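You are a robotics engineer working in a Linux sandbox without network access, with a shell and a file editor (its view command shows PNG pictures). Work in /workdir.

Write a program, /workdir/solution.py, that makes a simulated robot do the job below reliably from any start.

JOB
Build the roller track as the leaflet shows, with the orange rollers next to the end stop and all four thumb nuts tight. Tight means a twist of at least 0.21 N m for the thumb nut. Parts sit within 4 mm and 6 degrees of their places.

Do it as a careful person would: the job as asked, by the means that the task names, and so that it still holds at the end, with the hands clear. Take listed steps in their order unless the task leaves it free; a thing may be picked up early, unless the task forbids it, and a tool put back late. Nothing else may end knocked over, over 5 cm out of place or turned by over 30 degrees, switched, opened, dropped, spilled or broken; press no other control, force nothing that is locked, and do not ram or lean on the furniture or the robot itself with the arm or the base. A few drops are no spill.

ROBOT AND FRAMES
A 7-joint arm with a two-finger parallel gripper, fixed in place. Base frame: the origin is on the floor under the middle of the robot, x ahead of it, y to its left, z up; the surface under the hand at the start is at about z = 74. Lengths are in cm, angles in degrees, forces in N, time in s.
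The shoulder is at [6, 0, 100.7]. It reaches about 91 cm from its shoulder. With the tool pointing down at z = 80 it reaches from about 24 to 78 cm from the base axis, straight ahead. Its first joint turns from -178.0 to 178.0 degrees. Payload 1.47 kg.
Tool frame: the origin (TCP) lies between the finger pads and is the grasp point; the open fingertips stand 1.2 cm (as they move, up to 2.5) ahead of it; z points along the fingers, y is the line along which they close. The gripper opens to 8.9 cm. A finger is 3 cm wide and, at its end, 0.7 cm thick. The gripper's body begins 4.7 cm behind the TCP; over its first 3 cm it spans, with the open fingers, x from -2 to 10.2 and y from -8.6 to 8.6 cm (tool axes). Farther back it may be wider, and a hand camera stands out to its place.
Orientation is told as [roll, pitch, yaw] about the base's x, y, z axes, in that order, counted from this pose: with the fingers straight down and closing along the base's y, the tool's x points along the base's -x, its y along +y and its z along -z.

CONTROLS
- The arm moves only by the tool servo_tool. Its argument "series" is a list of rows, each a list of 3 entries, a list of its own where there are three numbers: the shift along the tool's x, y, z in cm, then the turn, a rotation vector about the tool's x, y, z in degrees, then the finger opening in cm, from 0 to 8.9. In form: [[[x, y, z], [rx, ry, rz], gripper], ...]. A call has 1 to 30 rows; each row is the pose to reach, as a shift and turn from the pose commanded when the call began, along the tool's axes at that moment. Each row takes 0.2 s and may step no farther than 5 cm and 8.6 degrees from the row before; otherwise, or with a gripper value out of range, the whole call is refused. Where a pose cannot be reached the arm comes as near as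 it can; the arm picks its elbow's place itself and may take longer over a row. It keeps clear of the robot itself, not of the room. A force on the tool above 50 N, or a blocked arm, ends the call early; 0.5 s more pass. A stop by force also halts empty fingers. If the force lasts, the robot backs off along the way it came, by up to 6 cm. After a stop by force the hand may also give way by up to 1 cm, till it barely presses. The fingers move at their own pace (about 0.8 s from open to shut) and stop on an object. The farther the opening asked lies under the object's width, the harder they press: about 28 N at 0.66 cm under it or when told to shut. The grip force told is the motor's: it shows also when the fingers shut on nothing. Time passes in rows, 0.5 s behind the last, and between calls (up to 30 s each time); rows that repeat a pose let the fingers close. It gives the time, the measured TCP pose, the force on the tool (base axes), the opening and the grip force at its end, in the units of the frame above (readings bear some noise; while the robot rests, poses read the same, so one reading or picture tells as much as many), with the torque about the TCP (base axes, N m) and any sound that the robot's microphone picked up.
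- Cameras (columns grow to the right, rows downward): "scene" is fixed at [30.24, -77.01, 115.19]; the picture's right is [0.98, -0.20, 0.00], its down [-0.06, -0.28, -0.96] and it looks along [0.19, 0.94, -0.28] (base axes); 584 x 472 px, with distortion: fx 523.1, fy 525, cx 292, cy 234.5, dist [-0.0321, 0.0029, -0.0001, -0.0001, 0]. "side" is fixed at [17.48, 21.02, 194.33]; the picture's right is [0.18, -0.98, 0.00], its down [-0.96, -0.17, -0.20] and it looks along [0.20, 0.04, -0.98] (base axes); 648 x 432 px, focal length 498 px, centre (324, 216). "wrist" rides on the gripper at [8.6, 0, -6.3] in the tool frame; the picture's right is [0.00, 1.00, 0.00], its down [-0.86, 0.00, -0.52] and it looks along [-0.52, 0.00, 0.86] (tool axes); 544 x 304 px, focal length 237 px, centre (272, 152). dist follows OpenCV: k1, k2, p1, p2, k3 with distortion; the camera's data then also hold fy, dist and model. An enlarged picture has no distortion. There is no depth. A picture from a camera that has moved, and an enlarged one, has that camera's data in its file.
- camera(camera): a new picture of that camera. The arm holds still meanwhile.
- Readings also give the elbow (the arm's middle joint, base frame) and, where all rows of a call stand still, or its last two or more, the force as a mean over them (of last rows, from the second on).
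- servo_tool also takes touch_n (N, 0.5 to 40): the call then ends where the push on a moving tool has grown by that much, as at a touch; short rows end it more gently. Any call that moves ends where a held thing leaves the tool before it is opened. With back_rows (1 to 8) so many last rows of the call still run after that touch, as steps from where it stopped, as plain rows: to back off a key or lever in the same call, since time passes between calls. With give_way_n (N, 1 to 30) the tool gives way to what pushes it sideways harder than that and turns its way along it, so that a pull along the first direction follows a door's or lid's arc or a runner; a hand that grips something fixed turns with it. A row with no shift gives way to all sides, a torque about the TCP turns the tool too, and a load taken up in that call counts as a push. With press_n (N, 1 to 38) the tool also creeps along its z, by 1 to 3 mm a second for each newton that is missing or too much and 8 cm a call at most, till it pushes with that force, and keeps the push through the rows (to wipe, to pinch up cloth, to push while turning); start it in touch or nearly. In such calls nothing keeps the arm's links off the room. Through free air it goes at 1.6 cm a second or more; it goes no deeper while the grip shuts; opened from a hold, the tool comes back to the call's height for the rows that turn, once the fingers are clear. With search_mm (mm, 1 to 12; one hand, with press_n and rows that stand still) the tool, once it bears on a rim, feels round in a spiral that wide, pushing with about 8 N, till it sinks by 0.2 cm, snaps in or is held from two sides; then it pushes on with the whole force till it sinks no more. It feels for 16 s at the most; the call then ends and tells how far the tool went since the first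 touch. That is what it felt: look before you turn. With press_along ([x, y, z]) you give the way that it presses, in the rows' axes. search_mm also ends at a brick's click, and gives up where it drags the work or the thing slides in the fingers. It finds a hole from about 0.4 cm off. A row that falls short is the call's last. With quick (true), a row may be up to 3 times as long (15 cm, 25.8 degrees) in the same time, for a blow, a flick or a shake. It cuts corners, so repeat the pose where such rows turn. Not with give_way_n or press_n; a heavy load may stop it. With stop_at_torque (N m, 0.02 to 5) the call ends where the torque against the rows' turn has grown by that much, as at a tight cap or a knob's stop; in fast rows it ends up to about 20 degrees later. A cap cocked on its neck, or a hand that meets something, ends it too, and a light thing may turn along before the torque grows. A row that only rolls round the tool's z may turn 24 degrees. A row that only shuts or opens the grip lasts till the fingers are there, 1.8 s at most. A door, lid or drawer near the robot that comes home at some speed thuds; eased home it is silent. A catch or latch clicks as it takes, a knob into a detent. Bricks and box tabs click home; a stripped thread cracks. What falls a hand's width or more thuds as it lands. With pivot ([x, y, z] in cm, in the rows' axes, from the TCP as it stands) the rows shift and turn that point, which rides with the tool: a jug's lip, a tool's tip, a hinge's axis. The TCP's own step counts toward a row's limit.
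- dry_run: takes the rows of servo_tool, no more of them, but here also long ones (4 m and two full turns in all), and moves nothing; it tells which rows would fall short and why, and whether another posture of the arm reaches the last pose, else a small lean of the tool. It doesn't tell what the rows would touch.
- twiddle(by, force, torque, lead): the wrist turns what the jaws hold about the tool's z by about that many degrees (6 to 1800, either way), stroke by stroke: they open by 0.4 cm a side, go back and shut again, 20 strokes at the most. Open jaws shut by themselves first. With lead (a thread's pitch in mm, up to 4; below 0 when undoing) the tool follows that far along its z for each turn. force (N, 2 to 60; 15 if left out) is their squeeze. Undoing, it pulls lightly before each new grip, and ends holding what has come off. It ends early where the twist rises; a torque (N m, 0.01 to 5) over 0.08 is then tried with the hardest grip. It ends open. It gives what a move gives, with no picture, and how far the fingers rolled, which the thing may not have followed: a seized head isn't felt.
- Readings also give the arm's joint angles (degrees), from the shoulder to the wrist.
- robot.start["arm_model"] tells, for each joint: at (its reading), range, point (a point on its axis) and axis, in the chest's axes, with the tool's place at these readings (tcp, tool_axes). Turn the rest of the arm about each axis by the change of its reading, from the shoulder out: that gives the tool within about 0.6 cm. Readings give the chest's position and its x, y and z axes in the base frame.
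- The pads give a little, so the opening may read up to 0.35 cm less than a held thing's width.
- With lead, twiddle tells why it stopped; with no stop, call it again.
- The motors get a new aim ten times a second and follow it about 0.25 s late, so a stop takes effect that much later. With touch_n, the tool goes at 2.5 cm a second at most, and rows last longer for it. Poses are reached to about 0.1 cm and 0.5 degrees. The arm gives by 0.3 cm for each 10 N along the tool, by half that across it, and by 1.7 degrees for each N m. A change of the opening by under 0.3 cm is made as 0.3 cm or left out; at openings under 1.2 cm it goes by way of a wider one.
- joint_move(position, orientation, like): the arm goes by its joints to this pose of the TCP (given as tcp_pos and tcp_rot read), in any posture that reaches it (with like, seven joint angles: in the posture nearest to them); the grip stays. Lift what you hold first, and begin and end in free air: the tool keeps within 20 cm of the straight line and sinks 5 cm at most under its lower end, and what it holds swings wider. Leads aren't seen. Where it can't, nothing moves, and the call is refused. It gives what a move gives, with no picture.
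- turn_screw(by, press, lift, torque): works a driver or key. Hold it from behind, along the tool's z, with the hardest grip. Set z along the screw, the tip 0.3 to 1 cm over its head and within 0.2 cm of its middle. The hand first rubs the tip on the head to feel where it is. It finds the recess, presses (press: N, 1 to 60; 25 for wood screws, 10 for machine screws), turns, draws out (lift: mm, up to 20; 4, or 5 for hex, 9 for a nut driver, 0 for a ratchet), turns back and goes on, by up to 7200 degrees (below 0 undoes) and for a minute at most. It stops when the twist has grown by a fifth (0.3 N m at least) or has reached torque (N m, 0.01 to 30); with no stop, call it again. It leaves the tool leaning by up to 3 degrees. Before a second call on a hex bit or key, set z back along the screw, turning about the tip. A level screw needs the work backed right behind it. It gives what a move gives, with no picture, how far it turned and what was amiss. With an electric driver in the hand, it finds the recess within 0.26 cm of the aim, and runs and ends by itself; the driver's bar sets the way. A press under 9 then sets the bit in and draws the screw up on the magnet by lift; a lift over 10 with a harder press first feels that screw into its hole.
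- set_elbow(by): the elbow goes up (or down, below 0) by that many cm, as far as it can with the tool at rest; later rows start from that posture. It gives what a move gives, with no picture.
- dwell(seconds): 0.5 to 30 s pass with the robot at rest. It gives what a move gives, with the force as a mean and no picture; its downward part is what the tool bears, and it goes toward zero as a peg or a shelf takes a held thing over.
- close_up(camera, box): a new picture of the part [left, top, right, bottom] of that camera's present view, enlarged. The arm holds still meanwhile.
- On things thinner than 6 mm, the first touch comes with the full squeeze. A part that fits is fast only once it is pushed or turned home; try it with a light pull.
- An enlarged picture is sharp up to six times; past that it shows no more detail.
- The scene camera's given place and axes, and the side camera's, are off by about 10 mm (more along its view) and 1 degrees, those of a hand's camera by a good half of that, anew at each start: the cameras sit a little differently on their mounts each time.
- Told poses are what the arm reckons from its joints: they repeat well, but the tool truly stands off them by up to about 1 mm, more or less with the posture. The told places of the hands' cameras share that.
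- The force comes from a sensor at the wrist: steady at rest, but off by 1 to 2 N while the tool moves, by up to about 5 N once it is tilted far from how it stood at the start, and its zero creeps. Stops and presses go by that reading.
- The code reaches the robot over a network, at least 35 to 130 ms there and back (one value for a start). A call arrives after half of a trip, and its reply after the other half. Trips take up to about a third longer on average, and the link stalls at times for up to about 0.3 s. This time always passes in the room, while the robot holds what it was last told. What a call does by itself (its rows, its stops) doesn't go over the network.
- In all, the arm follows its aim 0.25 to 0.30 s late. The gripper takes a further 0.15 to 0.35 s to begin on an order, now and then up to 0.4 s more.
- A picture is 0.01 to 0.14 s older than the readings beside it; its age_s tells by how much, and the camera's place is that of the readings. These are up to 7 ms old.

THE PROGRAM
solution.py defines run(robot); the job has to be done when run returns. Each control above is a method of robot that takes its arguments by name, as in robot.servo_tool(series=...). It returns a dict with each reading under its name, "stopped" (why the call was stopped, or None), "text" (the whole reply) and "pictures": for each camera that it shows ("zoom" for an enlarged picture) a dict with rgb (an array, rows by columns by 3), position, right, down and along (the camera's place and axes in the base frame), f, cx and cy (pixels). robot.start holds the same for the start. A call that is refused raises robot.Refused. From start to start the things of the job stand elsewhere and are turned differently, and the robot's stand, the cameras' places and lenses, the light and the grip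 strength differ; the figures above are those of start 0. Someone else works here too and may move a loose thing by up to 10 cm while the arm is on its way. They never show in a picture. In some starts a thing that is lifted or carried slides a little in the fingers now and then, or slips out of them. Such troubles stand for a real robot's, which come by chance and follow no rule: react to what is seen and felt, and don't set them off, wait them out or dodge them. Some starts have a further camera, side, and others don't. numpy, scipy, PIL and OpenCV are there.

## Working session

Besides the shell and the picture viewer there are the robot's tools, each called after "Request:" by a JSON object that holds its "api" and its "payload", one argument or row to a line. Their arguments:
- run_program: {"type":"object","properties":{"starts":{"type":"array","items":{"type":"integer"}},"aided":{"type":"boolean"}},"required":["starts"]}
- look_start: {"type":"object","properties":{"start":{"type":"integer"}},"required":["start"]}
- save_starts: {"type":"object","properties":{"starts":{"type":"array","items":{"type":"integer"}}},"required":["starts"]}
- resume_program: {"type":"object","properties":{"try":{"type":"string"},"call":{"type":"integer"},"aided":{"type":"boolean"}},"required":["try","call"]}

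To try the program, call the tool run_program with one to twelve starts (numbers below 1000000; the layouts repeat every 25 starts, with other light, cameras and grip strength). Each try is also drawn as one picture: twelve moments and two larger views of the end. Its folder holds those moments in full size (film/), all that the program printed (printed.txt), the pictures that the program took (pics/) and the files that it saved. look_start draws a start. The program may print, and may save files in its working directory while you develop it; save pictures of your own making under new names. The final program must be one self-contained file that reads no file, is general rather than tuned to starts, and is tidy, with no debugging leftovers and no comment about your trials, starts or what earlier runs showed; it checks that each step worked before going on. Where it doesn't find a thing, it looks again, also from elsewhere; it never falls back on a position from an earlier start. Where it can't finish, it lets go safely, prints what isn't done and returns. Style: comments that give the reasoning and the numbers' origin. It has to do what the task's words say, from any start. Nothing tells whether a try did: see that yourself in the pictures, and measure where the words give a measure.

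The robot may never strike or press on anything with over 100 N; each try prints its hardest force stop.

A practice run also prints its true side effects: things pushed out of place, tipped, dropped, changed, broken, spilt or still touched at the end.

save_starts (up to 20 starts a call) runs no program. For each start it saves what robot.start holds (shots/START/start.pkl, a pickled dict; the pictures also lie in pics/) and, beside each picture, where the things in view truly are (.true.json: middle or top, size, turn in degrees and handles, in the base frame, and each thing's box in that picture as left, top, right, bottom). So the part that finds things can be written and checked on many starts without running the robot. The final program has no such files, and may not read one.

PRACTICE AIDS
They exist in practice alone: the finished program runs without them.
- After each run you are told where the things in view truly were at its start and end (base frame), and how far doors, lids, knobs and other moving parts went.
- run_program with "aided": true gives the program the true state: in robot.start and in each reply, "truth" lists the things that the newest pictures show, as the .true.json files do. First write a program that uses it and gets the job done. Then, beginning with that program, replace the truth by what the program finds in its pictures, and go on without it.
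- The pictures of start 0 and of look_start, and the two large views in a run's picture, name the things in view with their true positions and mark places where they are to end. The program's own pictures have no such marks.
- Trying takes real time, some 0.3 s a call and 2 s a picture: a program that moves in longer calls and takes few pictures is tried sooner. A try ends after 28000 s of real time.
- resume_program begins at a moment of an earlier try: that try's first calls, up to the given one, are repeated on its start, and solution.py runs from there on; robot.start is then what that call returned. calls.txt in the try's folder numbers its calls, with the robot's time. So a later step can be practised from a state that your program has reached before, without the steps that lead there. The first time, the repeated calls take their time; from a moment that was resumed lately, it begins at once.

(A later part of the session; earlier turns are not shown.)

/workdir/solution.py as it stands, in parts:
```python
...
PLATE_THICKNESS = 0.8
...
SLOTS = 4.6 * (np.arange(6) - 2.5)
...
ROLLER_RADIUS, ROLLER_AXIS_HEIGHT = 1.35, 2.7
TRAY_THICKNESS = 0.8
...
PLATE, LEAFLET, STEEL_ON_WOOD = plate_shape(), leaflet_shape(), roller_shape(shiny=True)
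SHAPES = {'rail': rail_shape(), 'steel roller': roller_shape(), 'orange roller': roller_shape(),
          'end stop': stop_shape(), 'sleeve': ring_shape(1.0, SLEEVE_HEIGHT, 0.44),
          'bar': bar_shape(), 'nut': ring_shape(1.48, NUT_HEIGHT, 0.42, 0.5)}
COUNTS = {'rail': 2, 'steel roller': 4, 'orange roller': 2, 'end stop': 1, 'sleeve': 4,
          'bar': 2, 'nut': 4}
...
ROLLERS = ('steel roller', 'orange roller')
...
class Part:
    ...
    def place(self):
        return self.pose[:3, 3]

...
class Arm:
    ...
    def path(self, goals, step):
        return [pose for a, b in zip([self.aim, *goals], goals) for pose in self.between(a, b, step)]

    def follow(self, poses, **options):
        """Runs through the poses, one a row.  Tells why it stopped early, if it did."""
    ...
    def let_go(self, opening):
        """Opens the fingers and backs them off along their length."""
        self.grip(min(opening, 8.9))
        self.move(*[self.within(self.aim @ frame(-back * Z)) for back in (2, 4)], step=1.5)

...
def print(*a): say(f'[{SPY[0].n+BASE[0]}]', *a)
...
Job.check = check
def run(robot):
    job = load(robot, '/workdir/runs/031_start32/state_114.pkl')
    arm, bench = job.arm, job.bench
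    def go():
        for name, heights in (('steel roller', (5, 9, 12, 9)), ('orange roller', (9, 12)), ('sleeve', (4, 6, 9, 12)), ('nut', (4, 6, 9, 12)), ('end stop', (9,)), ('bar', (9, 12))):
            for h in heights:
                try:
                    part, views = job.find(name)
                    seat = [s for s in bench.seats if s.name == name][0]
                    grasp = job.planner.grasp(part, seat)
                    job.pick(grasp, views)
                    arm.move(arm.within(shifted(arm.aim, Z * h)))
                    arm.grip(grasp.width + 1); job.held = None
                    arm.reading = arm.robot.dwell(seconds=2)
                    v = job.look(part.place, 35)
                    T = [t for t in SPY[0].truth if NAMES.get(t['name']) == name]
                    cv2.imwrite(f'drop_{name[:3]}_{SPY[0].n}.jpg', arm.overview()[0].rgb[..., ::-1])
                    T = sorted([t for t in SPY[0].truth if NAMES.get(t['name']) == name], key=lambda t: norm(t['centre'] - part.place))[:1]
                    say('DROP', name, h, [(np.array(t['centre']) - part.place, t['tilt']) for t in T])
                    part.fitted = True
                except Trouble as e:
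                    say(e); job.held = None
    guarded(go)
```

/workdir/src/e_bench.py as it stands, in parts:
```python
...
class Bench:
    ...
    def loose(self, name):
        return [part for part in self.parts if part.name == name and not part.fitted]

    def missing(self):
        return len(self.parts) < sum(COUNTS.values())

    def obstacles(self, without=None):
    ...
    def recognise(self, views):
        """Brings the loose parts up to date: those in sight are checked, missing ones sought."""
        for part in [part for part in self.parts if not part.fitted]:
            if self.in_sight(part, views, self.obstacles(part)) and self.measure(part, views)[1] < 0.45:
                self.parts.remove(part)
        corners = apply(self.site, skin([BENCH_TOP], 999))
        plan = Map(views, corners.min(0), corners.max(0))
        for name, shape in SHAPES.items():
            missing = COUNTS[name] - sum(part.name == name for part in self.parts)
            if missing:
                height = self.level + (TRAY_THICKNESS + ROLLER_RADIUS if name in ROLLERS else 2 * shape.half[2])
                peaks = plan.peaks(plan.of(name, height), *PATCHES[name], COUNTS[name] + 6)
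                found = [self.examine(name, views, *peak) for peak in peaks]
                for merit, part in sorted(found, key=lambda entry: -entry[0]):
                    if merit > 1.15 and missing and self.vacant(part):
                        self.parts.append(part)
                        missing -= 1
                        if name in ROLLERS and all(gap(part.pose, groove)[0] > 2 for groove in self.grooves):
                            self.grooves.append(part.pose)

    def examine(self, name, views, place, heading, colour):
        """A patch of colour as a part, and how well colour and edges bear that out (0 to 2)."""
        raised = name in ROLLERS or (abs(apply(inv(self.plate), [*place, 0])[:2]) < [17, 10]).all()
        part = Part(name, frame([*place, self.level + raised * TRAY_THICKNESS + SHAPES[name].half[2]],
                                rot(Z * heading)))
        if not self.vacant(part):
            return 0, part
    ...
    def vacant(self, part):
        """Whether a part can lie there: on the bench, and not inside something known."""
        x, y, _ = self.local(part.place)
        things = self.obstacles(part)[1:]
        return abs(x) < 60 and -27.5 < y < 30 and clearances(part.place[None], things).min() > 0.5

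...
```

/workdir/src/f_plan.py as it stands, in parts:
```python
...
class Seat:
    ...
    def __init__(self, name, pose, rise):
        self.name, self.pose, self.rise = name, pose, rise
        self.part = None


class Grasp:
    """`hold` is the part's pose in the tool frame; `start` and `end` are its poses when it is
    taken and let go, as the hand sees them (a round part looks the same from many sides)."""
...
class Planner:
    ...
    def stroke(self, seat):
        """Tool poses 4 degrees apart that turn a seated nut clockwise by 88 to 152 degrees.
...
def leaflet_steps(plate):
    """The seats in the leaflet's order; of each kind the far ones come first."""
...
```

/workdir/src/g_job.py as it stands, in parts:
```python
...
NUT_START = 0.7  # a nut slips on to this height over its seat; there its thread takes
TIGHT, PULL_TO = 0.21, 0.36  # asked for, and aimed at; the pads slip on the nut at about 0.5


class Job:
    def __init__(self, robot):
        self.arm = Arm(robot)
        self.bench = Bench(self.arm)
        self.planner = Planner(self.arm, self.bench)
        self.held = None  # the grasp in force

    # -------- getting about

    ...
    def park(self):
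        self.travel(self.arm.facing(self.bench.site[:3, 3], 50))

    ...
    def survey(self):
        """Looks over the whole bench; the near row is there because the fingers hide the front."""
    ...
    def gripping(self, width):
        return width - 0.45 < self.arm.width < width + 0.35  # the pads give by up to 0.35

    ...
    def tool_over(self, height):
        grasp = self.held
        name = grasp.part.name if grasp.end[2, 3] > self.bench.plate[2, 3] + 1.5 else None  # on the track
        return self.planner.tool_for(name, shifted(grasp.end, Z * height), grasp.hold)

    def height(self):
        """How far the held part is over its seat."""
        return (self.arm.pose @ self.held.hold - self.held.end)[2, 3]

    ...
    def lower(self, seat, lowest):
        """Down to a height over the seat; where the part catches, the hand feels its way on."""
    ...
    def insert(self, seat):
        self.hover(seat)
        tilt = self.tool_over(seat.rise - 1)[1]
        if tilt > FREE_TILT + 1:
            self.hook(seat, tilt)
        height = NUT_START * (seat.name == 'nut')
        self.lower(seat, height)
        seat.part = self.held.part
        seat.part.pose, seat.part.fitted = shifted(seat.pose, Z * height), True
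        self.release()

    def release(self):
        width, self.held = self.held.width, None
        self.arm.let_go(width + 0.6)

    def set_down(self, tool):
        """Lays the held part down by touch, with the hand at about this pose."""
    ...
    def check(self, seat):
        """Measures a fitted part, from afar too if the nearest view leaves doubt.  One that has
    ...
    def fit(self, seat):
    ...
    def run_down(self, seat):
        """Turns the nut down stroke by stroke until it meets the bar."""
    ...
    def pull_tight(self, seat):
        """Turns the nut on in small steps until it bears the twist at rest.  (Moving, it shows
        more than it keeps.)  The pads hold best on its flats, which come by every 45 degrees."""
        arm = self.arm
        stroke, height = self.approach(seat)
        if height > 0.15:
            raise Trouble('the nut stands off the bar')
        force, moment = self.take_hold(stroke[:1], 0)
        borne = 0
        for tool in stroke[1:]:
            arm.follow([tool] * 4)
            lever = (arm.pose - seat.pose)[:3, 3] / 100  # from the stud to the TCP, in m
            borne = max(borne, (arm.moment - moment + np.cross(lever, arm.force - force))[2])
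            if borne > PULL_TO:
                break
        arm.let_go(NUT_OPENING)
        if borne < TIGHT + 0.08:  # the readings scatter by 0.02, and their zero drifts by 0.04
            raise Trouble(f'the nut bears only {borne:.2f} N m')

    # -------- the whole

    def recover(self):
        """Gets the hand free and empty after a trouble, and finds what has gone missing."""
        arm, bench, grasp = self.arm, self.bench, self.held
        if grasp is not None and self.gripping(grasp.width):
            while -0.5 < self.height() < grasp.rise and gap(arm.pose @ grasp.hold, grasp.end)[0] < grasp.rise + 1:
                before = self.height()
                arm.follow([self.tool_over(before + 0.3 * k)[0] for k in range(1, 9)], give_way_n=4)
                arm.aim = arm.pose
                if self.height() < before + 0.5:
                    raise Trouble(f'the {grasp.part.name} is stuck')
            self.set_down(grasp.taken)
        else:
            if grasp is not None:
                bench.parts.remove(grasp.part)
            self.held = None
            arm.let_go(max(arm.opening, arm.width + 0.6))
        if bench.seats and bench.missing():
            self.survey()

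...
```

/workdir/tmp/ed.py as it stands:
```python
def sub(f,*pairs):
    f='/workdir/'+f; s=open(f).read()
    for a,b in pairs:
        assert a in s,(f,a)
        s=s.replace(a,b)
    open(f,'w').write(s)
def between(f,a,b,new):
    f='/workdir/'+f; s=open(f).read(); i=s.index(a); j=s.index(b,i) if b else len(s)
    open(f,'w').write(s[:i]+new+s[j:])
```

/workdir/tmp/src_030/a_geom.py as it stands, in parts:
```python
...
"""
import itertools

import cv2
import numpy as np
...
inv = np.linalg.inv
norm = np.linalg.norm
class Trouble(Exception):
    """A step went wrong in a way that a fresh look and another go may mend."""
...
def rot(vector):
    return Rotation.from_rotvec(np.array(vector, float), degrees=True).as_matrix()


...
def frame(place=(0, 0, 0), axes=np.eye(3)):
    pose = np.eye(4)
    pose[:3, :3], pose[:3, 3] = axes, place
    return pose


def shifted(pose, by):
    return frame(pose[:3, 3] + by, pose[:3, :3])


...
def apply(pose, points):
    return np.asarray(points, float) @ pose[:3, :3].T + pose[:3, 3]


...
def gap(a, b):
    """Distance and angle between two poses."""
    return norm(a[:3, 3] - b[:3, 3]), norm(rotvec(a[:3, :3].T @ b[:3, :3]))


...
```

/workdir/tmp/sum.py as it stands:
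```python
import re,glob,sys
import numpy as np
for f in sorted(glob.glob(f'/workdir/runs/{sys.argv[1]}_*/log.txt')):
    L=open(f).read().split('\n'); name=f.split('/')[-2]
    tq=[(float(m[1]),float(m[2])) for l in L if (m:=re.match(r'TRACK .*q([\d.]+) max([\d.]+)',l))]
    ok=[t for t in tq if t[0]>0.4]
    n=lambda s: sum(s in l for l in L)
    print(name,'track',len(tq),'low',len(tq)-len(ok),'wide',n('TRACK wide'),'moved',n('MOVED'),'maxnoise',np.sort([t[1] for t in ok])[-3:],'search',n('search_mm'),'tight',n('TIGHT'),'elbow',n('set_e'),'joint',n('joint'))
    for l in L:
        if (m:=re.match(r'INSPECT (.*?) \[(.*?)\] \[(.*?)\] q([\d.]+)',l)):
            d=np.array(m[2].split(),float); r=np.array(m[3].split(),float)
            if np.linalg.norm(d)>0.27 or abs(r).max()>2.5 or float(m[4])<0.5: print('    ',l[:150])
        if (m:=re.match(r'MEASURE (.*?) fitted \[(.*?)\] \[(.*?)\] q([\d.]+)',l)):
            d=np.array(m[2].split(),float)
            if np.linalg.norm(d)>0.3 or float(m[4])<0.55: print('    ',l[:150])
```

```bash
cd /workdir && cp -r src tmp/src_033 && cat > tmp/e3.py <<'EOF'
exec(open('/workdir/tmp/ed.py').read())
sub('src/a_geom.py', ("import itertools\n", "import itertools\nfrom contextlib import suppress\n"))
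sub('src/e_bench.py',
("""    def missing(self):
        return len(self.parts) < sum(COUNTS.values())
""", """    def missing(self, *names):
        \"\"\"How many parts (of these kinds) are not accounted for.\"\"\"
        return sum(COUNTS[name] - sum(part.name == name for part in self.parts) for name in names or COUNTS)
"""),
("""            missing = COUNTS[name] - sum(part.name == name for part in self.parts)
            if missing:
""", """            if self.missing(name):
"""),
("""                found = [self.examine(name, views, *peak) for peak in peaks]
""", """                found = [self.examine(name, views, *peak, base) for peak in peaks for base in self.bases(name, peak[0])]
"""),
("""                    if merit > 1.15 and missing and self.vacant(part):
                        self.parts.append(part)
                        missing -= 1
                        if name in ROLLERS and all(gap(part.pose, groove)[0] > 2 for groove in self.grooves):
                            self.grooves.append(part.pose)

    def examine(self, name, views, place, heading, colour):
        \"\"\"A patch of colour as a part, and how well colour and edges bear that out (0 to 2).\"\"\"
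        raised = name in ROLLERS or (abs(apply(inv(self.plate), [*place, 0])[:2]) < [17, 10]).all()
        part = Part(name, frame([*place, self.level + raised * TRAY_THICKNESS + SHAPES[name].half[2]],
                                rot(Z * heading)))
""", """                    if merit > 1.15 and self.missing(name) and self.vacant(part):
                        self.parts.append(part)
        for part in self.loose('steel roller') + self.loose('orange roller'):
            if (part.place[2] - ROLLER_RADIUS > self.level + TRAY_THICKNESS / 2
                    and all(gap(part.pose, groove)[0] > 2 for groove in self.grooves)):
                self.grooves.append(part.pose)

    def bases(self, name, place):
        \"\"\"How high over the bench a loose part may rest there.  Rollers come in a tray.\"\"\"
        if (abs(apply(inv(self.plate), [*place, 0])[:2]) < PLATE.half[:2]).all():
            return [PLATE_THICKNESS]
        if name not in ROLLERS:
            return [0]
        in_tray = len(self.grooves) < len(SLOTS) or any(norm(place - groove[:2, 3]) < 2 for groove in self.grooves)
        return [TRAY_THICKNESS] if in_tray else [0, TRAY_THICKNESS]

    def examine(self, name, views, place, heading, colour, base):
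        \"\"\"A patch of colour as a part, and how well colour and edges bear that out (0 to 2).\"\"\"
        part = Part(name, frame([*place, self.level + base + SHAPES[name].half[2]], rot(Z * heading)))
"""))
sub('src/f_plan.py',
("""        self.part = None


class Grasp""", """        self.part = None
        self.twist = 0.0  # what a nut in it has been seen to bear


class Grasp"""))
sub('src/g_job.py',
("""        height = NUT_START * (seat.name == 'nut')
        self.lower(seat, height)
        seat.part = self.held.part
        seat.part.pose, seat.part.fitted = shifted(seat.pose, Z * height), True
        self.release()
""", """        self.lower(seat, NUT_START * (seat.name == 'nut'))
        self.enter(seat, self.held.part)
        self.release()

    def enter(self, seat, part):
        \"\"\"Notes that the part is in the seat.\"\"\"
        seat.part, part.fitted = part, True
        part.pose = shifted(seat.pose, Z * NUT_START * (seat.name == 'nut'))
"""),
("""        borne = 0
        for tool in stroke[1:]:
""", """        seat.twist = 0
        for tool in stroke[1:]:
"""),
("""            borne = max(borne, (arm.moment - moment + np.cross(lever, arm.force - force))[2])
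            if borne > PULL_TO:
""", """            seat.twist = max(seat.twist, (arm.moment - moment + np.cross(lever, arm.force - force))[2])
            if seat.twist > PULL_TO:
"""),
("""        if borne < TIGHT + 0.08:  # the readings scatter by 0.02, and their zero drifts by 0.04
            raise Trouble(f'the nut bears only {borne:.2f} N m')
""", """        if seat.twist < TIGHT:
            raise Trouble(f'the nut bears only {seat.twist:.2f} N m')
"""),
("""TIGHT, PULL_TO = 0.21, 0.36  # asked for, and aimed at; the pads slip on the nut at about 0.5
""", """TIGHT = 0.21 + 0.08  # as asked, and the readings scatter by 0.02 and their zero drifts by 0.04
PULL_TO = 0.36  # aimed at; the pads slip on the nut at about 0.5
"""))
between('src/g_job.py', "    def recover(self):", None, '''    def empty_hand(self):
        """Draws a held part out of its seat and lays it back; one that sticks there is left."""
        arm, grasp = self.arm, self.held
        if grasp is not None and self.gripping(grasp.width):
            while -0.5 < self.height() < grasp.rise and gap(arm.pose @ grasp.hold, grasp.end)[0] < grasp.rise + 1:
                before = self.height()
                arm.follow([self.tool_over(before + 0.3 * k)[0] for k in range(1, 9)], give_way_n=4)
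                arm.aim = arm.pose
                if self.height() < before + 0.5:
                    break
            else:
                return self.set_down(grasp.taken)
        if grasp is not None:
            self.bench.parts.remove(grasp.part)
        self.held = None
        arm.let_go(max(arm.opening, arm.width + 0.6))

    def complete(self, seat):
        if seat.part is None and self.bench.missing(seat.name):  # it may have dropped into its seat
            self.bench.parts.append(Part(seat.name, seat.pose))
            self.enter(seat, self.bench.parts[-1])
            with suppress(Trouble):
                self.check(seat)
        if seat.part is None:
            self.fit(seat)
        if seat.name == 'nut':
            self.run_down(seat)
            self.pull_tight(seat)

    def persist(self, step, *arguments):
        """Tries a step up to six times; from the third time on, with the hand set differently."""
        self.planner.shunned = []
        for attempt in range(6):
            try:
                if attempt:
                    self.empty_hand()
                    if self.bench.leaflet is not None and self.bench.missing():
                        self.survey()
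                return step(*arguments)
            except self.troubles as trouble:
                print(f'Trouble: {trouble}')
                self.planner.shunned += [self.arm.aim] * (attempt > 0)
        raise Trouble('six tries at one step have failed')

    def build(self):
        self.persist(self.bench.locate_plate)
        self.persist(self.survey)
        for seat in self.bench.seats:
            self.persist(self.complete, seat)
        for seat in self.bench.seats[-4:]:  # a bar settles as its second nut is done up
            self.persist(self.pull_tight, seat)
        self.persist(self.park)

    def abandon(self):
        """Leaves the hand empty and clear of the work, as far as the arm can still do that."""
        with suppress(*self.troubles):
            self.empty_hand()
        with suppress(*self.troubles):
            if self.held is not None:  # it can't be laid back: down onto whatever is under it
                arm = self.arm
                arm.follow(arm.path([shifted(arm.aim, Z * (self.bench.level - arm.aim[2, 3]))], 0.3), touch_n=4)
                self.release()
            if self.bench.site is not None:
                self.park()

    def undone(self):
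        seats = self.bench.seats or leaflet_steps(np.eye(4))
        return [f'fit {seat.name}' if seat.part is None else 'tighten nut' for seat in seats
                if seat.part is None or (seat.name == 'nut' and seat.twist < TIGHT)]

    def run(self):
        try:
            self.build()
        except Trouble as trouble:
            print(f'Stopped: {trouble}')
            self.abandon()
        if self.undone():
            print('Not done: ' + ', '.join(self.undone()))
        else:
            print('The track is built; its nuts bear ' + ', '.join(f'{seat.twist:.2f}' for seat in self.bench.seats[-4:]) + ' N m.')
''')
sub('src/g_job.py', ("""        self.held = None  # the grasp in force
""", """        self.held = None  # the grasp in force
        self.troubles = (Trouble, robot.Refused)
"""))
open('/workdir/src/z_main.py','w').write('''

def run(robot):
    Job(robot).run()
''')
EOF
python3 tmp/e3.py && ./mk.sh x0 && wc -l solution.py
```

```text
1679 solution.py
```

Request:
{"api": "run_program", "payload": {
  "starts": [27,28,29,30,31,33,34,36],
  "aided": true
}}

```text
start 27: the program ran to its end; ended at 577 s after 397 calls; force stops 0; side effects: none; picture: runs/033_start27/film.png
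truly, at the start (base frame, cm): slotted side rail middle [63.1, 14.5, 75.8], turned 179.0 degrees; guide bar middle [62.5, 25.2, 74.8], turned 0.0 degrees; slotted side rail middle [63.3, 19.2, 75.8], turned 0.0 degrees; guide bar middle [58.5, 38.4, 74.8], turned 146.0 degrees; steel roller middle [49.4, -44.7, 76.2], turned 0.0 degrees; steel roller middle [60.2, -45.5, 76.2], turned 0.0 degrees; steel roller middle [65.6, -45.8, 76.2], turned 0.0 degrees; steel roller middle [76.4, -46.5, 76.2], turned 0.0 degrees; brake roller middle [54.8, -45.1, 76.2], turned 0.0 degrees; brake roller middle [71.0, -46.2, 76.2], turned 0.0 degrees; spacer sleeve middle [50.9, 7.5, 75.5], turned -76.0 degrees; spacer sleeve middle [42.7, -10.1, 75.5], turned 160.0 degrees; spacer sleeve middle [51.3, -26.2, 75.5], turned 17.0 degrees; spacer sleeve middle [54.9, -8.9, 75.5], turned 0.0 degrees; end stop middle [50.0, -31.8, 77.1], turned -91.0 degrees; thumb nut middle [53.4, -1.2, 74.8], turned -147.0 degrees
truly, at the end (base frame, cm): slotted side rail middle [77.0, -9.1, 76.6], turned 90.0 degrees; guide bar middle [62.5, 25.2, 74.8], turned 0.0 degrees; slotted side rail middle [60.1, -9.1, 76.6], turned -90.0 degrees; guide bar middle [58.5, 38.4, 74.8], turned 146.0 degrees; steel roller middle [49.4, -44.7, 76.2], turned 0.0 degrees; steel roller middle [60.2, -45.5, 76.2], turned 0.0 degrees; steel roller middle [65.6, -45.8, 76.2], turned 0.0 degrees; steel roller middle [76.4, -46.5, 76.2], turned 0.0 degrees; brake roller middle [54.8, -45.1, 76.2], turned 0.0 degrees; brake roller middle [71.0, -46.2, 76.2], turned 0.0 degrees; spacer sleeve middle [50.9, 7.5, 75.5], turned -76.0 degrees; spacer sleeve middle [42.7, -10.1, 75.5], turned 160.0 degrees; spacer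 sleeve middle [51.3, -26.2, 75.5], turned 17.0 degrees; spacer sleeve middle [54.9, -8.9, 75.5], turned 0.0 degrees; end stop middle [50.0, -31.8, 77.1], turned -91.0 degrees; thumb nut middle [53.4, -1.2, 74.8], turned -147.0 degrees
[128] Trouble: the steel roller is not where it was
[180] Trouble: the steel roller is not where it was
[233] Trouble: the steel roller is not where it was
[286] Trouble: the steel roller is not where it was
[338] Trouble: the steel roller is not where it was
[393] Trouble: the steel roller is not where it was
[393] Stopped: six tries at one step have failed
[397] Not done: fit steel roller, fit steel roller, fit steel roller, fit steel roller, fit orange roller, fit orange roller, fit end stop, fit sleeve, fit sleeve, fit sleeve, fit sleeve, fit bar, fit bar, fit nut, fit nut, fit nut, fit nut

start 28: the program ran to its end; ended at 343 s after 187 calls; force stops 0; side effects: none; picture: runs/033_start28/film.png
truly, at the start (base frame, cm): slotted side rail middle [71.2, 29.6, 75.8], turned -1.0 degrees; guide bar middle [64.0, 40.4, 74.8], turned 0.0 degrees; slotted side rail middle [75.9, 34.7, 75.8], turned -179.0 degrees; guide bar middle [68.5, 51.9, 74.8], turned 28.0 degrees; steel roller middle [56.9, -33.2, 76.2], turned 0.0 degrees; steel roller middle [67.6, -31.7, 76.2], turned 0.0 degrees; steel roller middle [73.0, -31.0, 76.2], turned 0.0 degrees; steel roller middle [83.7, -29.5, 76.2], turned 0.0 degrees; brake roller middle [62.3, -32.4, 76.2], turned 0.0 degrees; brake roller middle [78.4, -30.2, 76.2], turned 0.0 degrees; spacer sleeve middle [48.1, -3.0, 75.5], turned -176.0 degrees; spacer sleeve middle [61.7, -15.6, 75.5], turned 156.0 degrees; spacer sleeve middle [59.9, 23.7, 75.5],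 turned 38.0 degrees; spacer sleeve middle [68.4, -14.5, 75.5], turned -103.0 degrees; end stop middle [55.3, -11.1, 77.1], turned 11.0 degrees; thumb nut middle [51.8, 23.1, 74.8], turned 15.0 degrees
truly, at the end (base frame, cm): slotted side rail middle [82.1, 5.6, 76.6], turned 89.0 degrees; guide bar middle [64.0, 40.4, 74.8], turned 0.0 degrees; slotted side rail middle [75.9, 34.7, 75.8], turned -179.0 degrees; guide bar middle [68.5, 51.9, 74.8], turned 28.0 degrees; steel roller middle [56.9, -33.2, 76.2], turned 0.0 degrees; steel roller middle [67.6, -31.7, 76.2], turned 0.0 degrees; steel roller middle [73.0, -31.0, 76.2], turned 0.0 degrees; steel roller middle [83.7, -29.5, 76.2], turned 0.0 degrees; brake roller middle [62.3, -32.4, 76.2], turned 0.0 degrees; brake roller middle [78.4, -30.2, 76.2], turned 0.0 degrees; spacer sleeve middle [48.1, -3.0, 75.5], turned -176.0 degrees; spacer sleeve middle [61.7, -15.6, 75.5], turned 156.0 degrees; spacer sleeve middle [59.9, 23.7, 75.5], turned 38.0 degrees; spacer sleeve middle [68.4, -14.5, 75.5], turned -103.0 degrees; end stop middle [55.3, -11.1, 77.1], turned 11.0 degrees; thumb nut middle [51.8, 23.1, 74.8], turned 15.0 degrees
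[68] Trouble: the rail is no longer where it was
[117] Trouble: the rail does not go in
[163] Trouble: the rail cannot be reached
[170] Trouble: the rail cannot be reached
[177] Trouble: the rail cannot be reached
[184] Trouble: the rail cannot be reached
[184] Stopped: six tries at one step have failed
[187] Not done: fit rail, fit rail, fit steel roller, fit steel roller, fit steel roller, fit steel roller, fit orange roller, fit orange roller, fit end stop, fit sleeve, fit sleeve, fit sleeve, fit sleeve, fit bar, fit bar, fit nut, fit nut, fit nut, fit nut

start 29: the program ran to its end; ended at 2135 s after 974 calls; force stops 0; side effects: none; picture: runs/033_start29/film.png
truly, at the start (base frame, cm): slotted side rail middle [60.7, 8.6, 75.8], turned 6.0 degrees; guide bar middle [62.6, 19.9, 74.8], turned 1.0 degrees; slotted side rail middle [70.5, 15.5, 75.8], turned 0.0 degrees; guide bar middle [63.8, 26.2, 74.8], turned -7.0 degrees; steel roller middle [49.4, -53.4, 76.2], turned 0.0 degrees; steel roller middle [60.0, -51.9, 76.2], turned 0.0 degrees; steel roller middle [65.4, -51.1, 76.2], turned 0.0 degrees; steel roller middle [76.1, -49.6, 76.2], turned 0.0 degrees; brake roller middle [54.7, -52.7, 76.2], turned 0.0 degrees; brake roller middle [70.7, -50.4, 76.2], turned 0.0 degrees; spacer sleeve middle [48.3, -10.6, 75.5], turned 86.0 degrees; spacer sleeve middle [42.4, -2.8, 75.5], turned 151.0 degrees; spacer sleeve middle [54.7, -3.2, 75.5], turned -63.0 degrees; spacer sleeve middle [53.0, -33.5, 75.5], turned 9.0 degrees; end stop middle [49.9, -27.1, 77.1], turned 75.0 degrees; thumb nut middle [47.9, 1.1, 74.8], turned 143.0 degrees
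truly, at the end (base frame, cm): slotted side rail middle [77.1, -14.1, 76.6], turned 90.0 degrees; guide bar middle [77.1, -14.0, 82.2], turned 90.0 degrees; slotted side rail middle [60.0, -14.1, 76.6], turned -90.0 degrees; guide bar middle [60.1, -14.0, 82.2], turned -90.0 degrees; steel roller middle [68.6, -2.6, 77.5], turned -90.0 degrees; steel roller middle [68.6, -7.2, 77.5], turned -90.0 degrees; steel roller middle [68.4, -11.9, 77.5], turned 90.0 degrees; steel roller middle [68.5, -16.4, 77.5], turned -90.0 degrees; brake roller middle [68.5, -21.0, 77.5], turned -90.0 degrees; brake roller middle [68.4, -25.7, 77.5], turned -90.0 degrees; spacer sleeve middle [77.0, -29.0, 79.9], turned 24.0 degrees; spacer sleeve middle [77.1, 0.9, 79.9], turned -150.0 degrees; spacer sleeve middle [60.1, 1.0, 79.9], turned -65.0 degrees; spacer sleeve middle [60.0, -29.1, 79.9], turned 23.0 degrees; end stop middle [68.5, -29.1, 77.9], turned 90.0 degrees; thumb nut middle [77.1, 0.9, 83.8], turned 29.0 degrees
[75] Trouble: stopped in row 4: the held thing left the tool; the commanded pose is now the measured one
[974] The track is built; its nuts bear 0.42, 0.40, 0.41, 0.37 N m.

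start 30: the program ran to its end; ended at 1927 s after 858 calls; force stops 0; side effects: none; picture: runs/033_start30/film.png
truly, at the start (base frame, cm): slotted side rail middle [63.1, 14.7, 75.8], turned 178.0 degrees; guide bar middle [62.5, 40.1, 74.8], turned 172.0 degrees; slotted side rail middle [55.8, 20.2, 75.8], turned 1.0 degrees; guide bar middle [72.6, 29.0, 74.8], turned 0.0 degrees; steel roller middle [51.3, -37.6, 76.2], turned 0.0 degrees; steel roller middle [62.0, -39.0, 76.2], turned 0.0 degrees; steel roller middle [67.4, -39.7, 76.2], turned 0.0 degrees; steel roller middle [78.1, -41.2, 76.2], turned 0.0 degrees; brake roller middle [56.7, -38.3, 76.2], turned 0.0 degrees; brake roller middle [72.7, -40.5, 76.2], turned 0.0 degrees; spacer sleeve middle [51.4, 32.5, 75.5], turned 109.0 degrees; spacer sleeve middle [48.9, 8.5, 75.5], turned -21.0 degrees; spacer sleeve middle [42.7, -38.5, 75.5], turned 176.0 degrees; spacer sleeve middle [40.6, -19.0, 75.5], turned 94.0 degrees; end stop middle [45.5, -23.5, 77.1], turned 0.0 degrees; thumb nut middle [42.2, 9.6, 74.8], turned -162.0 degrees
truly, at the end (base frame, cm): slotted side rail middle [54.9, -9.0, 76.6], turned 90.0 degrees; guide bar middle [72.0, -9.0, 82.2], turned 90.0 degrees; slotted side rail middle [72.0, -9.0, 76.6], turned -90.0 degrees; guide bar middle [55.0, -9.1, 82.2], turned -90.0 degrees; steel roller middle [63.5, 2.5, 77.5], turned -90.0 degrees; steel roller middle [63.5, -2.1, 77.5], turned -90.0 degrees; steel roller middle [63.6, -6.6, 77.5], turned -90.0 degrees; steel roller middle [63.6, -11.3, 77.5], turned -90.0 degrees; brake roller middle [63.3, -15.9, 77.5], turned -90.0 degrees; brake roller middle [63.4, -20.6, 77.5], turned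 -90.0 degrees; spacer sleeve middle [55.0, -24.1, 79.9], turned 63.0 degrees; spacer sleeve middle [71.9, -24.0, 79.9], turned -50.0 degrees; spacer sleeve middle [55.0, 6.0, 79.9], turned -140.0 degrees; spacer sleeve middle [72.1, 6.0, 79.9], turned 124.0 degrees; end stop middle [63.5, -24.0, 77.9], turned 90.0 degrees; thumb nut middle [72.0, 6.0, 83.8], turned -123.0 degrees
[858] The track is built; its nuts bear 0.44, 0.41, 0.39, 0.39 N m.

start 31: the program ran to its end; ended at 1105 s after 555 calls; force stops 0; side effects: none; picture: runs/033_start31/film.png
truly, at the start (base frame, cm): slotted side rail middle [59.5, 25.6, 75.8], turned -4.0 degrees; guide bar middle [63.2, 36.2, 74.8], turned 3.0 degrees; slotted side rail middle [69.6, 48.4, 75.8], turned -172.0 degrees; guide bar middle [63.9, 41.8, 74.8], turned 1.0 degrees; steel roller middle [54.5, -41.6, 76.2], turned 0.0 degrees; steel roller middle [64.3, -37.0, 76.2], turned 0.0 degrees; steel roller middle [69.2, -34.7, 76.2], turned 0.0 degrees; steel roller middle [79.0, -30.2, 76.2], turned 0.0 degrees; brake roller middle [59.4, -39.3, 76.2], turned 0.0 degrees; brake roller middle [74.1, -32.5, 76.2], turned 0.0 degrees; spacer sleeve middle [45.4, -7.0, 75.5], turned 116.0 degrees; spacer sleeve middle [59.8, 30.8, 75.5], turned 27.0 degrees; spacer sleeve middle [55.0, 19.2, 75.5], turned -170.0 degrees; spacer sleeve middle [53.0, 0.0, 75.5], turned -4.0 degrees; end stop middle [52.2, -15.0, 77.1], turned -22.0 degrees; thumb nut middle [50.6, 17.1, 74.8], turned -97.0 degrees
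truly, at the end (base frame, cm): slotted side rail middle [77.1, 1.0, 76.6], turned 90.0 degrees; guide bar middle [45.6, -29.0, 74.8], turned 90.0 degrees; slotted side rail middle [59.9, 1.0, 76.6], turned -90.0 degrees; guide bar middle [63.9, 41.8, 74.8], turned 1.0 degrees; steel roller middle [68.6, 12.5, 77.5], turned -90.0 degrees; steel roller middle [68.6, 7.9, 77.5], turned -90.0 degrees; steel roller middle [68.6, 3.3, 77.5], turned -90.0 degrees; steel roller middle [68.6, -1.3, 77.5], turned -90.0 degrees; brake roller middle [68.7, -5.9, 77.5], turned -90.0 degrees; brake roller middle [68.6, -10.5, 77.5], turned -90.0 degrees; spacer sleeve middle [77.0, 15.9, 79.9], turned 100.0 degrees; spacer sleeve middle [60.1, -14.0, 79.9], turned -18.0 degrees; spacer sleeve middle [60.0, 16.0, 79.9], turned -171.0 degrees; spacer sleeve middle [77.0, -14.1, 79.9], turned -19.0 degrees; end stop middle [68.6, -14.0, 77.9], turned -90.0 degrees; thumb nut middle [50.6, 17.1, 74.8], turned -97.0 degrees
[381] Trouble: the bar cannot be gripped as its place needs
[414] Trouble: the bar cannot be gripped as its place needs
[447] Trouble: the bar cannot be gripped as its place needs
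[479] Trouble: the bar cannot be gripped as its place needs
[513] Trouble: the bar cannot be gripped as its place needs
[552] Trouble: the bar cannot be gripped as its place needs
[552] Stopped: six tries at one step have failed
[555] Not done: fit bar, fit bar, fit nut, fit nut, fit nut, fit nut

start 33: the program ran to its end; ended at 2133 s after 932 calls; force stops 0; side effects: none; picture: runs/033_start33/film.png
truly, at the start (base frame, cm): slotted side rail middle [58.9, 24.7, 75.8], turned 178.0 degrees; guide bar middle [64.2, 35.4, 74.8], turned 1.0 degrees; slotted side rail middle [68.5, 29.6, 75.8], turned 2.0 degrees; guide bar middle [57.9, 40.7, 74.8], turned 1.0 degrees; steel roller middle [53.2, -33.7, 76.2], turned 180.0 degrees; steel roller middle [63.8, -35.7, 76.2], turned 180.0 degrees; steel roller middle [69.1, -36.7, 76.2], turned 180.0 degrees; steel roller middle [79.7, -38.7, 76.2], turned 180.0 degrees; brake roller middle [58.5, -34.7, 76.2], turned 180.0 degrees; brake roller middle [74.4, -37.7, 76.2], turned 180.0 degrees; spacer sleeve middle [47.3, 46.3, 75.5], turned 41.0 degrees; spacer sleeve middle [49.6, -2.7, 75.5], turned 48.0 degrees; spacer sleeve middle [45.2, -11.2, 75.5], turned 55.0 degrees; spacer sleeve middle [55.3, -20.1, 75.5], turned -76.0 degrees; end stop middle [41.1, -26.4, 77.1], turned 147.0 degrees; thumb nut middle [39.8, 19.1, 74.8], turned -79.0 degrees
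truly, at the end (base frame, cm): slotted side rail middle [72.0, 1.0, 76.6], turned -90.0 degrees; guide bar middle [54.9, 1.0, 82.2], turned 90.0 degrees; slotted side rail middle [55.0, 1.0, 76.6], turned 90.0 degrees; guide bar middle [71.9, 1.1, 82.2], turned 90.0 degrees; steel roller middle [63.4, 12.5, 77.5], turned -90.0 degrees; steel roller middle [63.5, 7.9, 77.5], turned -90.0 degrees; steel roller middle [63.5, 3.3, 77.5], turned -90.0 degrees; steel roller middle [63.5, -1.3, 77.5], turned -90.0 degrees; brake roller middle [63.4, -5.9, 77.5], turned -90.0 degrees; brake roller middle [63.5, -10.6, 77.5], turned -90.0 degrees; spacer sleeve middle [54.9, -14.0, 79.9], turned -20.0 degrees; spacer sleeve middle [71.9, -14.0, 79.9], turned 33.0 degrees; spacer sleeve middle [71.9, 16.0, 79.9], turned 82.0 degrees; spacer sleeve middle [54.9, 16.0, 79.9], turned -9.0 degrees; end stop middle [63.5, -14.0, 77.9], turned -90.0 degrees; thumb nut middle [54.9, 16.0, 83.8], turned -68.0 degrees
[230] Trouble: the orange roller is not where it was
[932] The track is built; its nuts bear 0.37, 0.51, 0.39, 0.39 N m.

start 34: the program ran to its end; ended at 1944 s after 886 calls; force stops 0; side effects: none; picture: runs/033_start34/film.png
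truly, at the start (base frame, cm): slotted side rail middle [60.7, 12.1, 75.8], turned 1.0 degrees; guide bar middle [65.2, 43.5, 74.8], turned 13.0 degrees; slotted side rail middle [62.7, 19.6, 75.8], turned 0.0 degrees; guide bar middle [54.8, 32.6, 74.8], turned -179.0 degrees; steel roller middle [47.3, -43.0, 76.2], turned 0.0 degrees; steel roller middle [58.0, -42.5, 76.2], turned 0.0 degrees; steel roller middle [63.4, -42.2, 76.2], turned 0.0 degrees; steel roller middle [74.2, -41.7, 76.2], turned 0.0 degrees; brake roller middle [52.6, -42.8, 76.2], turned 0.0 degrees; brake roller middle [68.8, -41.9, 76.2], turned 0.0 degrees; spacer sleeve middle [46.1, -10.7, 75.5], turned -143.0 degrees; spacer sleeve middle [74.1, 26.4, 75.5], turned -170.0 degrees; spacer sleeve middle [58.1, -29.8, 75.5], turned 133.0 degrees; spacer sleeve middle [40.7, -6.0, 75.5], turned -50.0 degrees; end stop middle [43.8, -21.1, 77.1], turned -174.0 degrees; thumb nut middle [40.7, 13.2, 74.8], turned 167.0 degrees
truly, at the end (base frame, cm): slotted side rail middle [72.0, -9.0, 76.6], turned -90.0 degrees; guide bar middle [55.0, -9.1, 82.2], turned -90.0 degrees; slotted side rail middle [54.9, -9.0, 76.6], turned -90.0 degrees; guide bar middle [72.0, -9.0, 82.2], turned 90.0 degrees; steel roller middle [63.4, 2.6, 77.5], turned -90.0 degrees; steel roller middle [63.5, -2.1, 77.5], turned -90.0 degrees; steel roller middle [63.5, -6.7, 77.5], turned -90.0 degrees; steel roller middle [63.5, -11.2, 77.5], turned -90.0 degrees; brake roller middle [63.5, -15.9, 77.5], turned -90.0 degrees; brake roller middle [63.5, -20.5, 77.5], turned -90.0 degrees; spacer sleeve middle [72.0, -24.0, 79.9], turned -142.0 degrees; spacer sleeve middle [54.9, -24.0, 79.9], turned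 174.0 degrees; spacer sleeve middle [54.9, 6.0, 79.9], turned -167.0 degrees; spacer sleeve middle [72.0, 6.0, 79.9], turned -17.0 degrees; end stop middle [63.5, -24.0, 77.9], turned -90.0 degrees; thumb nut middle [72.0, -24.0, 83.8], turned 24.0 degrees
[261] Trouble: the sleeve is no longer where it was
[886] The track is built; its nuts bear 0.51, 0.42, 0.37, 0.46 N m.

start 36: the program ran to its end; ended at 1946 s after 1015 calls; force stops 0; side effects: none; picture: runs/033_start36/film.png
truly, at the start (base frame, cm): slotted side rail middle [55.1, 8.0, 75.8], turned -3.0 degrees; guide bar middle [51.8, 20.1, 74.8], turned 0.0 degrees; slotted side rail middle [59.5, 14.6, 75.8], turned 6.0 degrees; guide bar middle [61.8, 29.7, 74.8], turned 173.0 degrees; steel roller middle [45.3, -45.3, 76.2], turned 0.0 degrees; steel roller middle [55.6, -48.7, 76.2], turned 0.0 degrees; steel roller middle [60.7, -50.3, 76.2], turned 0.0 degrees; steel roller middle [71.0, -53.7, 76.2], turned 0.0 degrees; brake roller middle [50.4, -47.0, 76.2], turned 0.0 degrees; brake roller middle [65.8, -52.0, 76.2], turned 0.0 degrees; spacer sleeve middle [36.4, -19.9, 75.5], turned 122.0 degrees; spacer sleeve middle [37.6, -14.7, 75.5], turned -85.0 degrees; spacer sleeve middle [60.3, -34.7, 75.5], turned 44.0 degrees; spacer sleeve middle [33.7, -38.1, 75.5], turned 56.0 degrees; end stop middle [37.3, -31.9, 77.1], turned -86.0 degrees; thumb nut middle [42.8, -2.2, 74.8], turned 21.0 degrees
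truly, at the end (base frame, cm): slotted side rail middle [67.1, -13.9, 76.6], turned -90.0 degrees; guide bar middle [67.0, -14.0, 82.2], turned -90.0 degrees; slotted side rail middle [49.9, -14.0, 76.6], turned -90.0 degrees; guide bar middle [50.0, -14.0, 82.2], turned 90.0 degrees; steel roller middle [58.7, -2.5, 77.5], turned -91.0 degrees; steel roller middle [58.6, -7.1, 77.5], turned -92.0 degrees; steel roller middle [58.5, -11.7, 77.5], turned -91.0 degrees; steel roller middle [58.6, -16.3, 77.5], turned -90.0 degrees; brake roller middle [58.5, -20.9, 77.5], turned -92.0 degrees; brake roller middle [58.5, -25.4, 77.5], turned -90.0 degrees; spacer sleeve middle [67.0, -29.0, 79.9], turned 142.0 degrees; spacer sleeve middle [67.1, 1.0, 79.9], turned -56.0 degrees; spacer sleeve middle [50.0, -29.0, 79.9], turned 95.0 degrees; spacer sleeve middle [50.0, 1.0, 79.9], turned 112.0 degrees; end stop middle [58.5, -29.0, 77.9], turned -90.0 degrees; thumb nut middle [67.0, 1.0, 83.8], turned 20.0 degrees
[636] Trouble: stopped in row 5: the held thing left the tool; the commanded pose is now the measured one
[708] Trouble: the nut is not in its place
[781] Trouble: the nut does not go in
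[858] Trouble: the nut does not go in
[932] Trouble: the nut does not go in
[1008] Trouble: the nut does not go in
[1008] Stopped: six tries at one step have failed
[1015] Not done: fit nut, fit nut
```

```bash
cd /workdir && python3 tmp/sum.py 033 | cut -c1-170; grep -n "RECOGNISE\|====\|STATE\|LEAFLET" runs/033_start27/log.txt | head -20
```

```text
033_start27 track 2 low 0 wide 0 moved 0 maxnoise [0.03 0.04] search 0 tight 0 elbow 32 joint 2
     MEASURE steel roller fitted [-0.41 -0.11 -0.35] [0.   0.   0.08] q0.26 4 TRUE[ -2.86 -48.25  -1.31] yaw0.0 tilt90
     MEASURE steel roller fitted [ 0.39 -0.04 -0.1 ] [0.   0.   0.81] q0.23 4 TRUE[ -2.86 -48.25  -1.31] yaw0.0 tilt90
     MEASURE steel roller fitted [ 0.34 -0.08 -0.09] [0.   0.   0.58] q0.25 4 TRUE[ -2.86 -48.25  -1.31] yaw0.0 tilt90
     MEASURE steel roller fitted [ 0.33 -0.05 -0.04] [0.   0.   0.62] q0.26 4 TRUE[ -2.86 -48.25  -1.31] yaw0.0 tilt90
     MEASURE steel roller fitted [ 0.35 -0.09 -0.08] [0.   0.   0.26] q0.21 4 TRUE[ -2.86 -48.25  -1.31] yaw0.0 tilt90
     MEASURE steel roller fitted [ 0.34 -0.11 -0.04] [0.  0.  0.2] q0.26 4 TRUE[ -2.86 -48.25  -1.31] yaw0.0 tilt90
033_start28 track 1 low 0 wide 0 moved 0 maxnoise [0.09] search 2 tight 0 elbow 7 joint 1
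     INSPECT rail [ 0.01 -0.09  0.08] [-4.01  0.04  0.13] q0.89 TRUE[ 0.15 -0.08  0.21] yaw90.0 tilt4
033_start29 track 34 low 0 wide 3 moved 0 maxnoise [0.28 0.33 0.35] search 8 tight 8 elbow 17 joint 1
     INSPECT end stop [ 0.05  0.01 -0.34] [-0.1   0.1  -0.15] q0.92 TRUE[ 0.05 -0.02 -0.48] yaw90.0 tilt1
033_start30 track 31 low 0 wide 0 moved 0 maxnoise [0.1  0.1  0.15] search 1 tight 8 elbow 26 joint 2
     INSPECT rail [-0.    0.   -0.28] [ 0.05  0.1  -0.11] q0.98 TRUE[ 0.09 -0.08 -0.32] yaw-90.0 tilt0
033_start31 track 13 low 0 wide 0 moved 0 maxnoise [0.15 0.15 0.23] search 3 tight 0 elbow 21 joint 2
     INSPECT rail [-0.28  0.03 -0.2 ] [-0.06  4.59  0.27] q0.74 TRUE[-0.    0.02  0.11] yaw90.0 tilt3
     INSPECT rail [-0.04  0.    0.14] [-0.06  3.76  0.04] q0.91 TRUE[ 0.05 -0.04  0.21] yaw-89.0 tilt3
     INSPECT end stop [-0.17 -0.07 -0.26] [ 0.88 -0.11  0.27] q0.90 TRUE[-0.05 -0.01  0.1 ] yaw-22.0 tilt1
033_start33 track 31 low 0 wide 0 moved 0 maxnoise [0.15 0.15 0.16] search 3 tight 8 elbow 17 joint 1
033_start34 track 31 low 0 wide 0 moved 0 maxnoise [0.13 0.14 0.16] search 2 tight 8 elbow 19 joint 1
     INSPECT steel roller [ 0.27 -0.02 -0.52] [0.   0.   0.54] q0.61 TRUE[-0.12 -0.16  0.06] yaw160.0 tilt90
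     INSPECT end stop [ 0.01  0.05 -0.27] [-0.33 -0.34 -0.02] q0.98 TRUE[-0.03 -0.02  0.  ] yaw-174.0 tilt0
033_start36 track 26 low 0 wide 0 moved 0 maxnoise [0.12 0.15 0.19] search 9 tight 2 elbow 48 joint 6
     INSPECT rail [-0.01 -0.01 -0.43] [ 0.01  0.08 -0.01] q0.97 TRUE[ 0.02  0.01 -0.55] yaw-90.0 tilt0
     INSPECT orange roller [ 0.03  0.04 -0.27] [-0.   -0.   -0.75] q0.89 TRUE[-0.   -0.04 -0.14] yaw-89.0 tilt90
     INSPECT nut [-0. -0.  0.] [-0. -0. -0.] q0.00 
     INSPECT nut [-0.07  0.04 -0.57] [ 0.04 -0.42  0.  ] q0.76 
     INSPECT nut [-0.05  0.03 -0.54] [-0.03 -0.55  0.  ] q0.70 
     MEASURE nut fitted [-0.06 -0.   -1.7 ] [0. 0. 0.] q1.00 4 
     MEASURE nut fitted [-0.07  0.03 -1.66] [ 0.  0. -0.] q1.00 4 
     MEASURE nut fitted [-0.06 -0.04 -1.75] [ 0.  0. -0.] q0.98 4 
     MEASURE nut fitted [ 0.06 -0.02 -1.69] [0. 0. 0.] q0.97 4 
     MEASURE nut fitted [ 0.03 -0.   -1.83] [ 0.  0. -0.] q0.99 4 
21:LEAFLET [ 3.28 19.03 -0.8 ] [ 0.   0.  -7.6] 0.8020833333333334
22:RECOGNISE 17 cpu31.8
23:==== rail [0.  8.5 1.8]
24:STATE 61
28:RECOGNISE 17 cpu3.6
48:==== rail [ 0.  -8.5  1.8]
49:STATE 85
54:RECOGNISE 17 cpu3.8
73:==== steel roller [-11.5   0.    2.7]
74:STATE 109
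82:RECOGNISE 16 cpu3.2
94:LEAFLET [ 3.24 19.06 -0.8 ] [ 0.    0.   -7.59] 0.7409326424870466
95:RECOGNISE 17 cpu10.4
96:==== steel roller [-11.5   0.    2.7]
97:STATE 162
104:RECOGNISE 16 cpu3.3
116:LEAFLET [ 3.26 19.04 -0.8 ] [ 0.    0.   -7.61] 0.7291666666666666
117:RECOGNISE 18 cpu12.2
118:==== steel roller [-11.5   0.    2.7]
119:STATE 214
```

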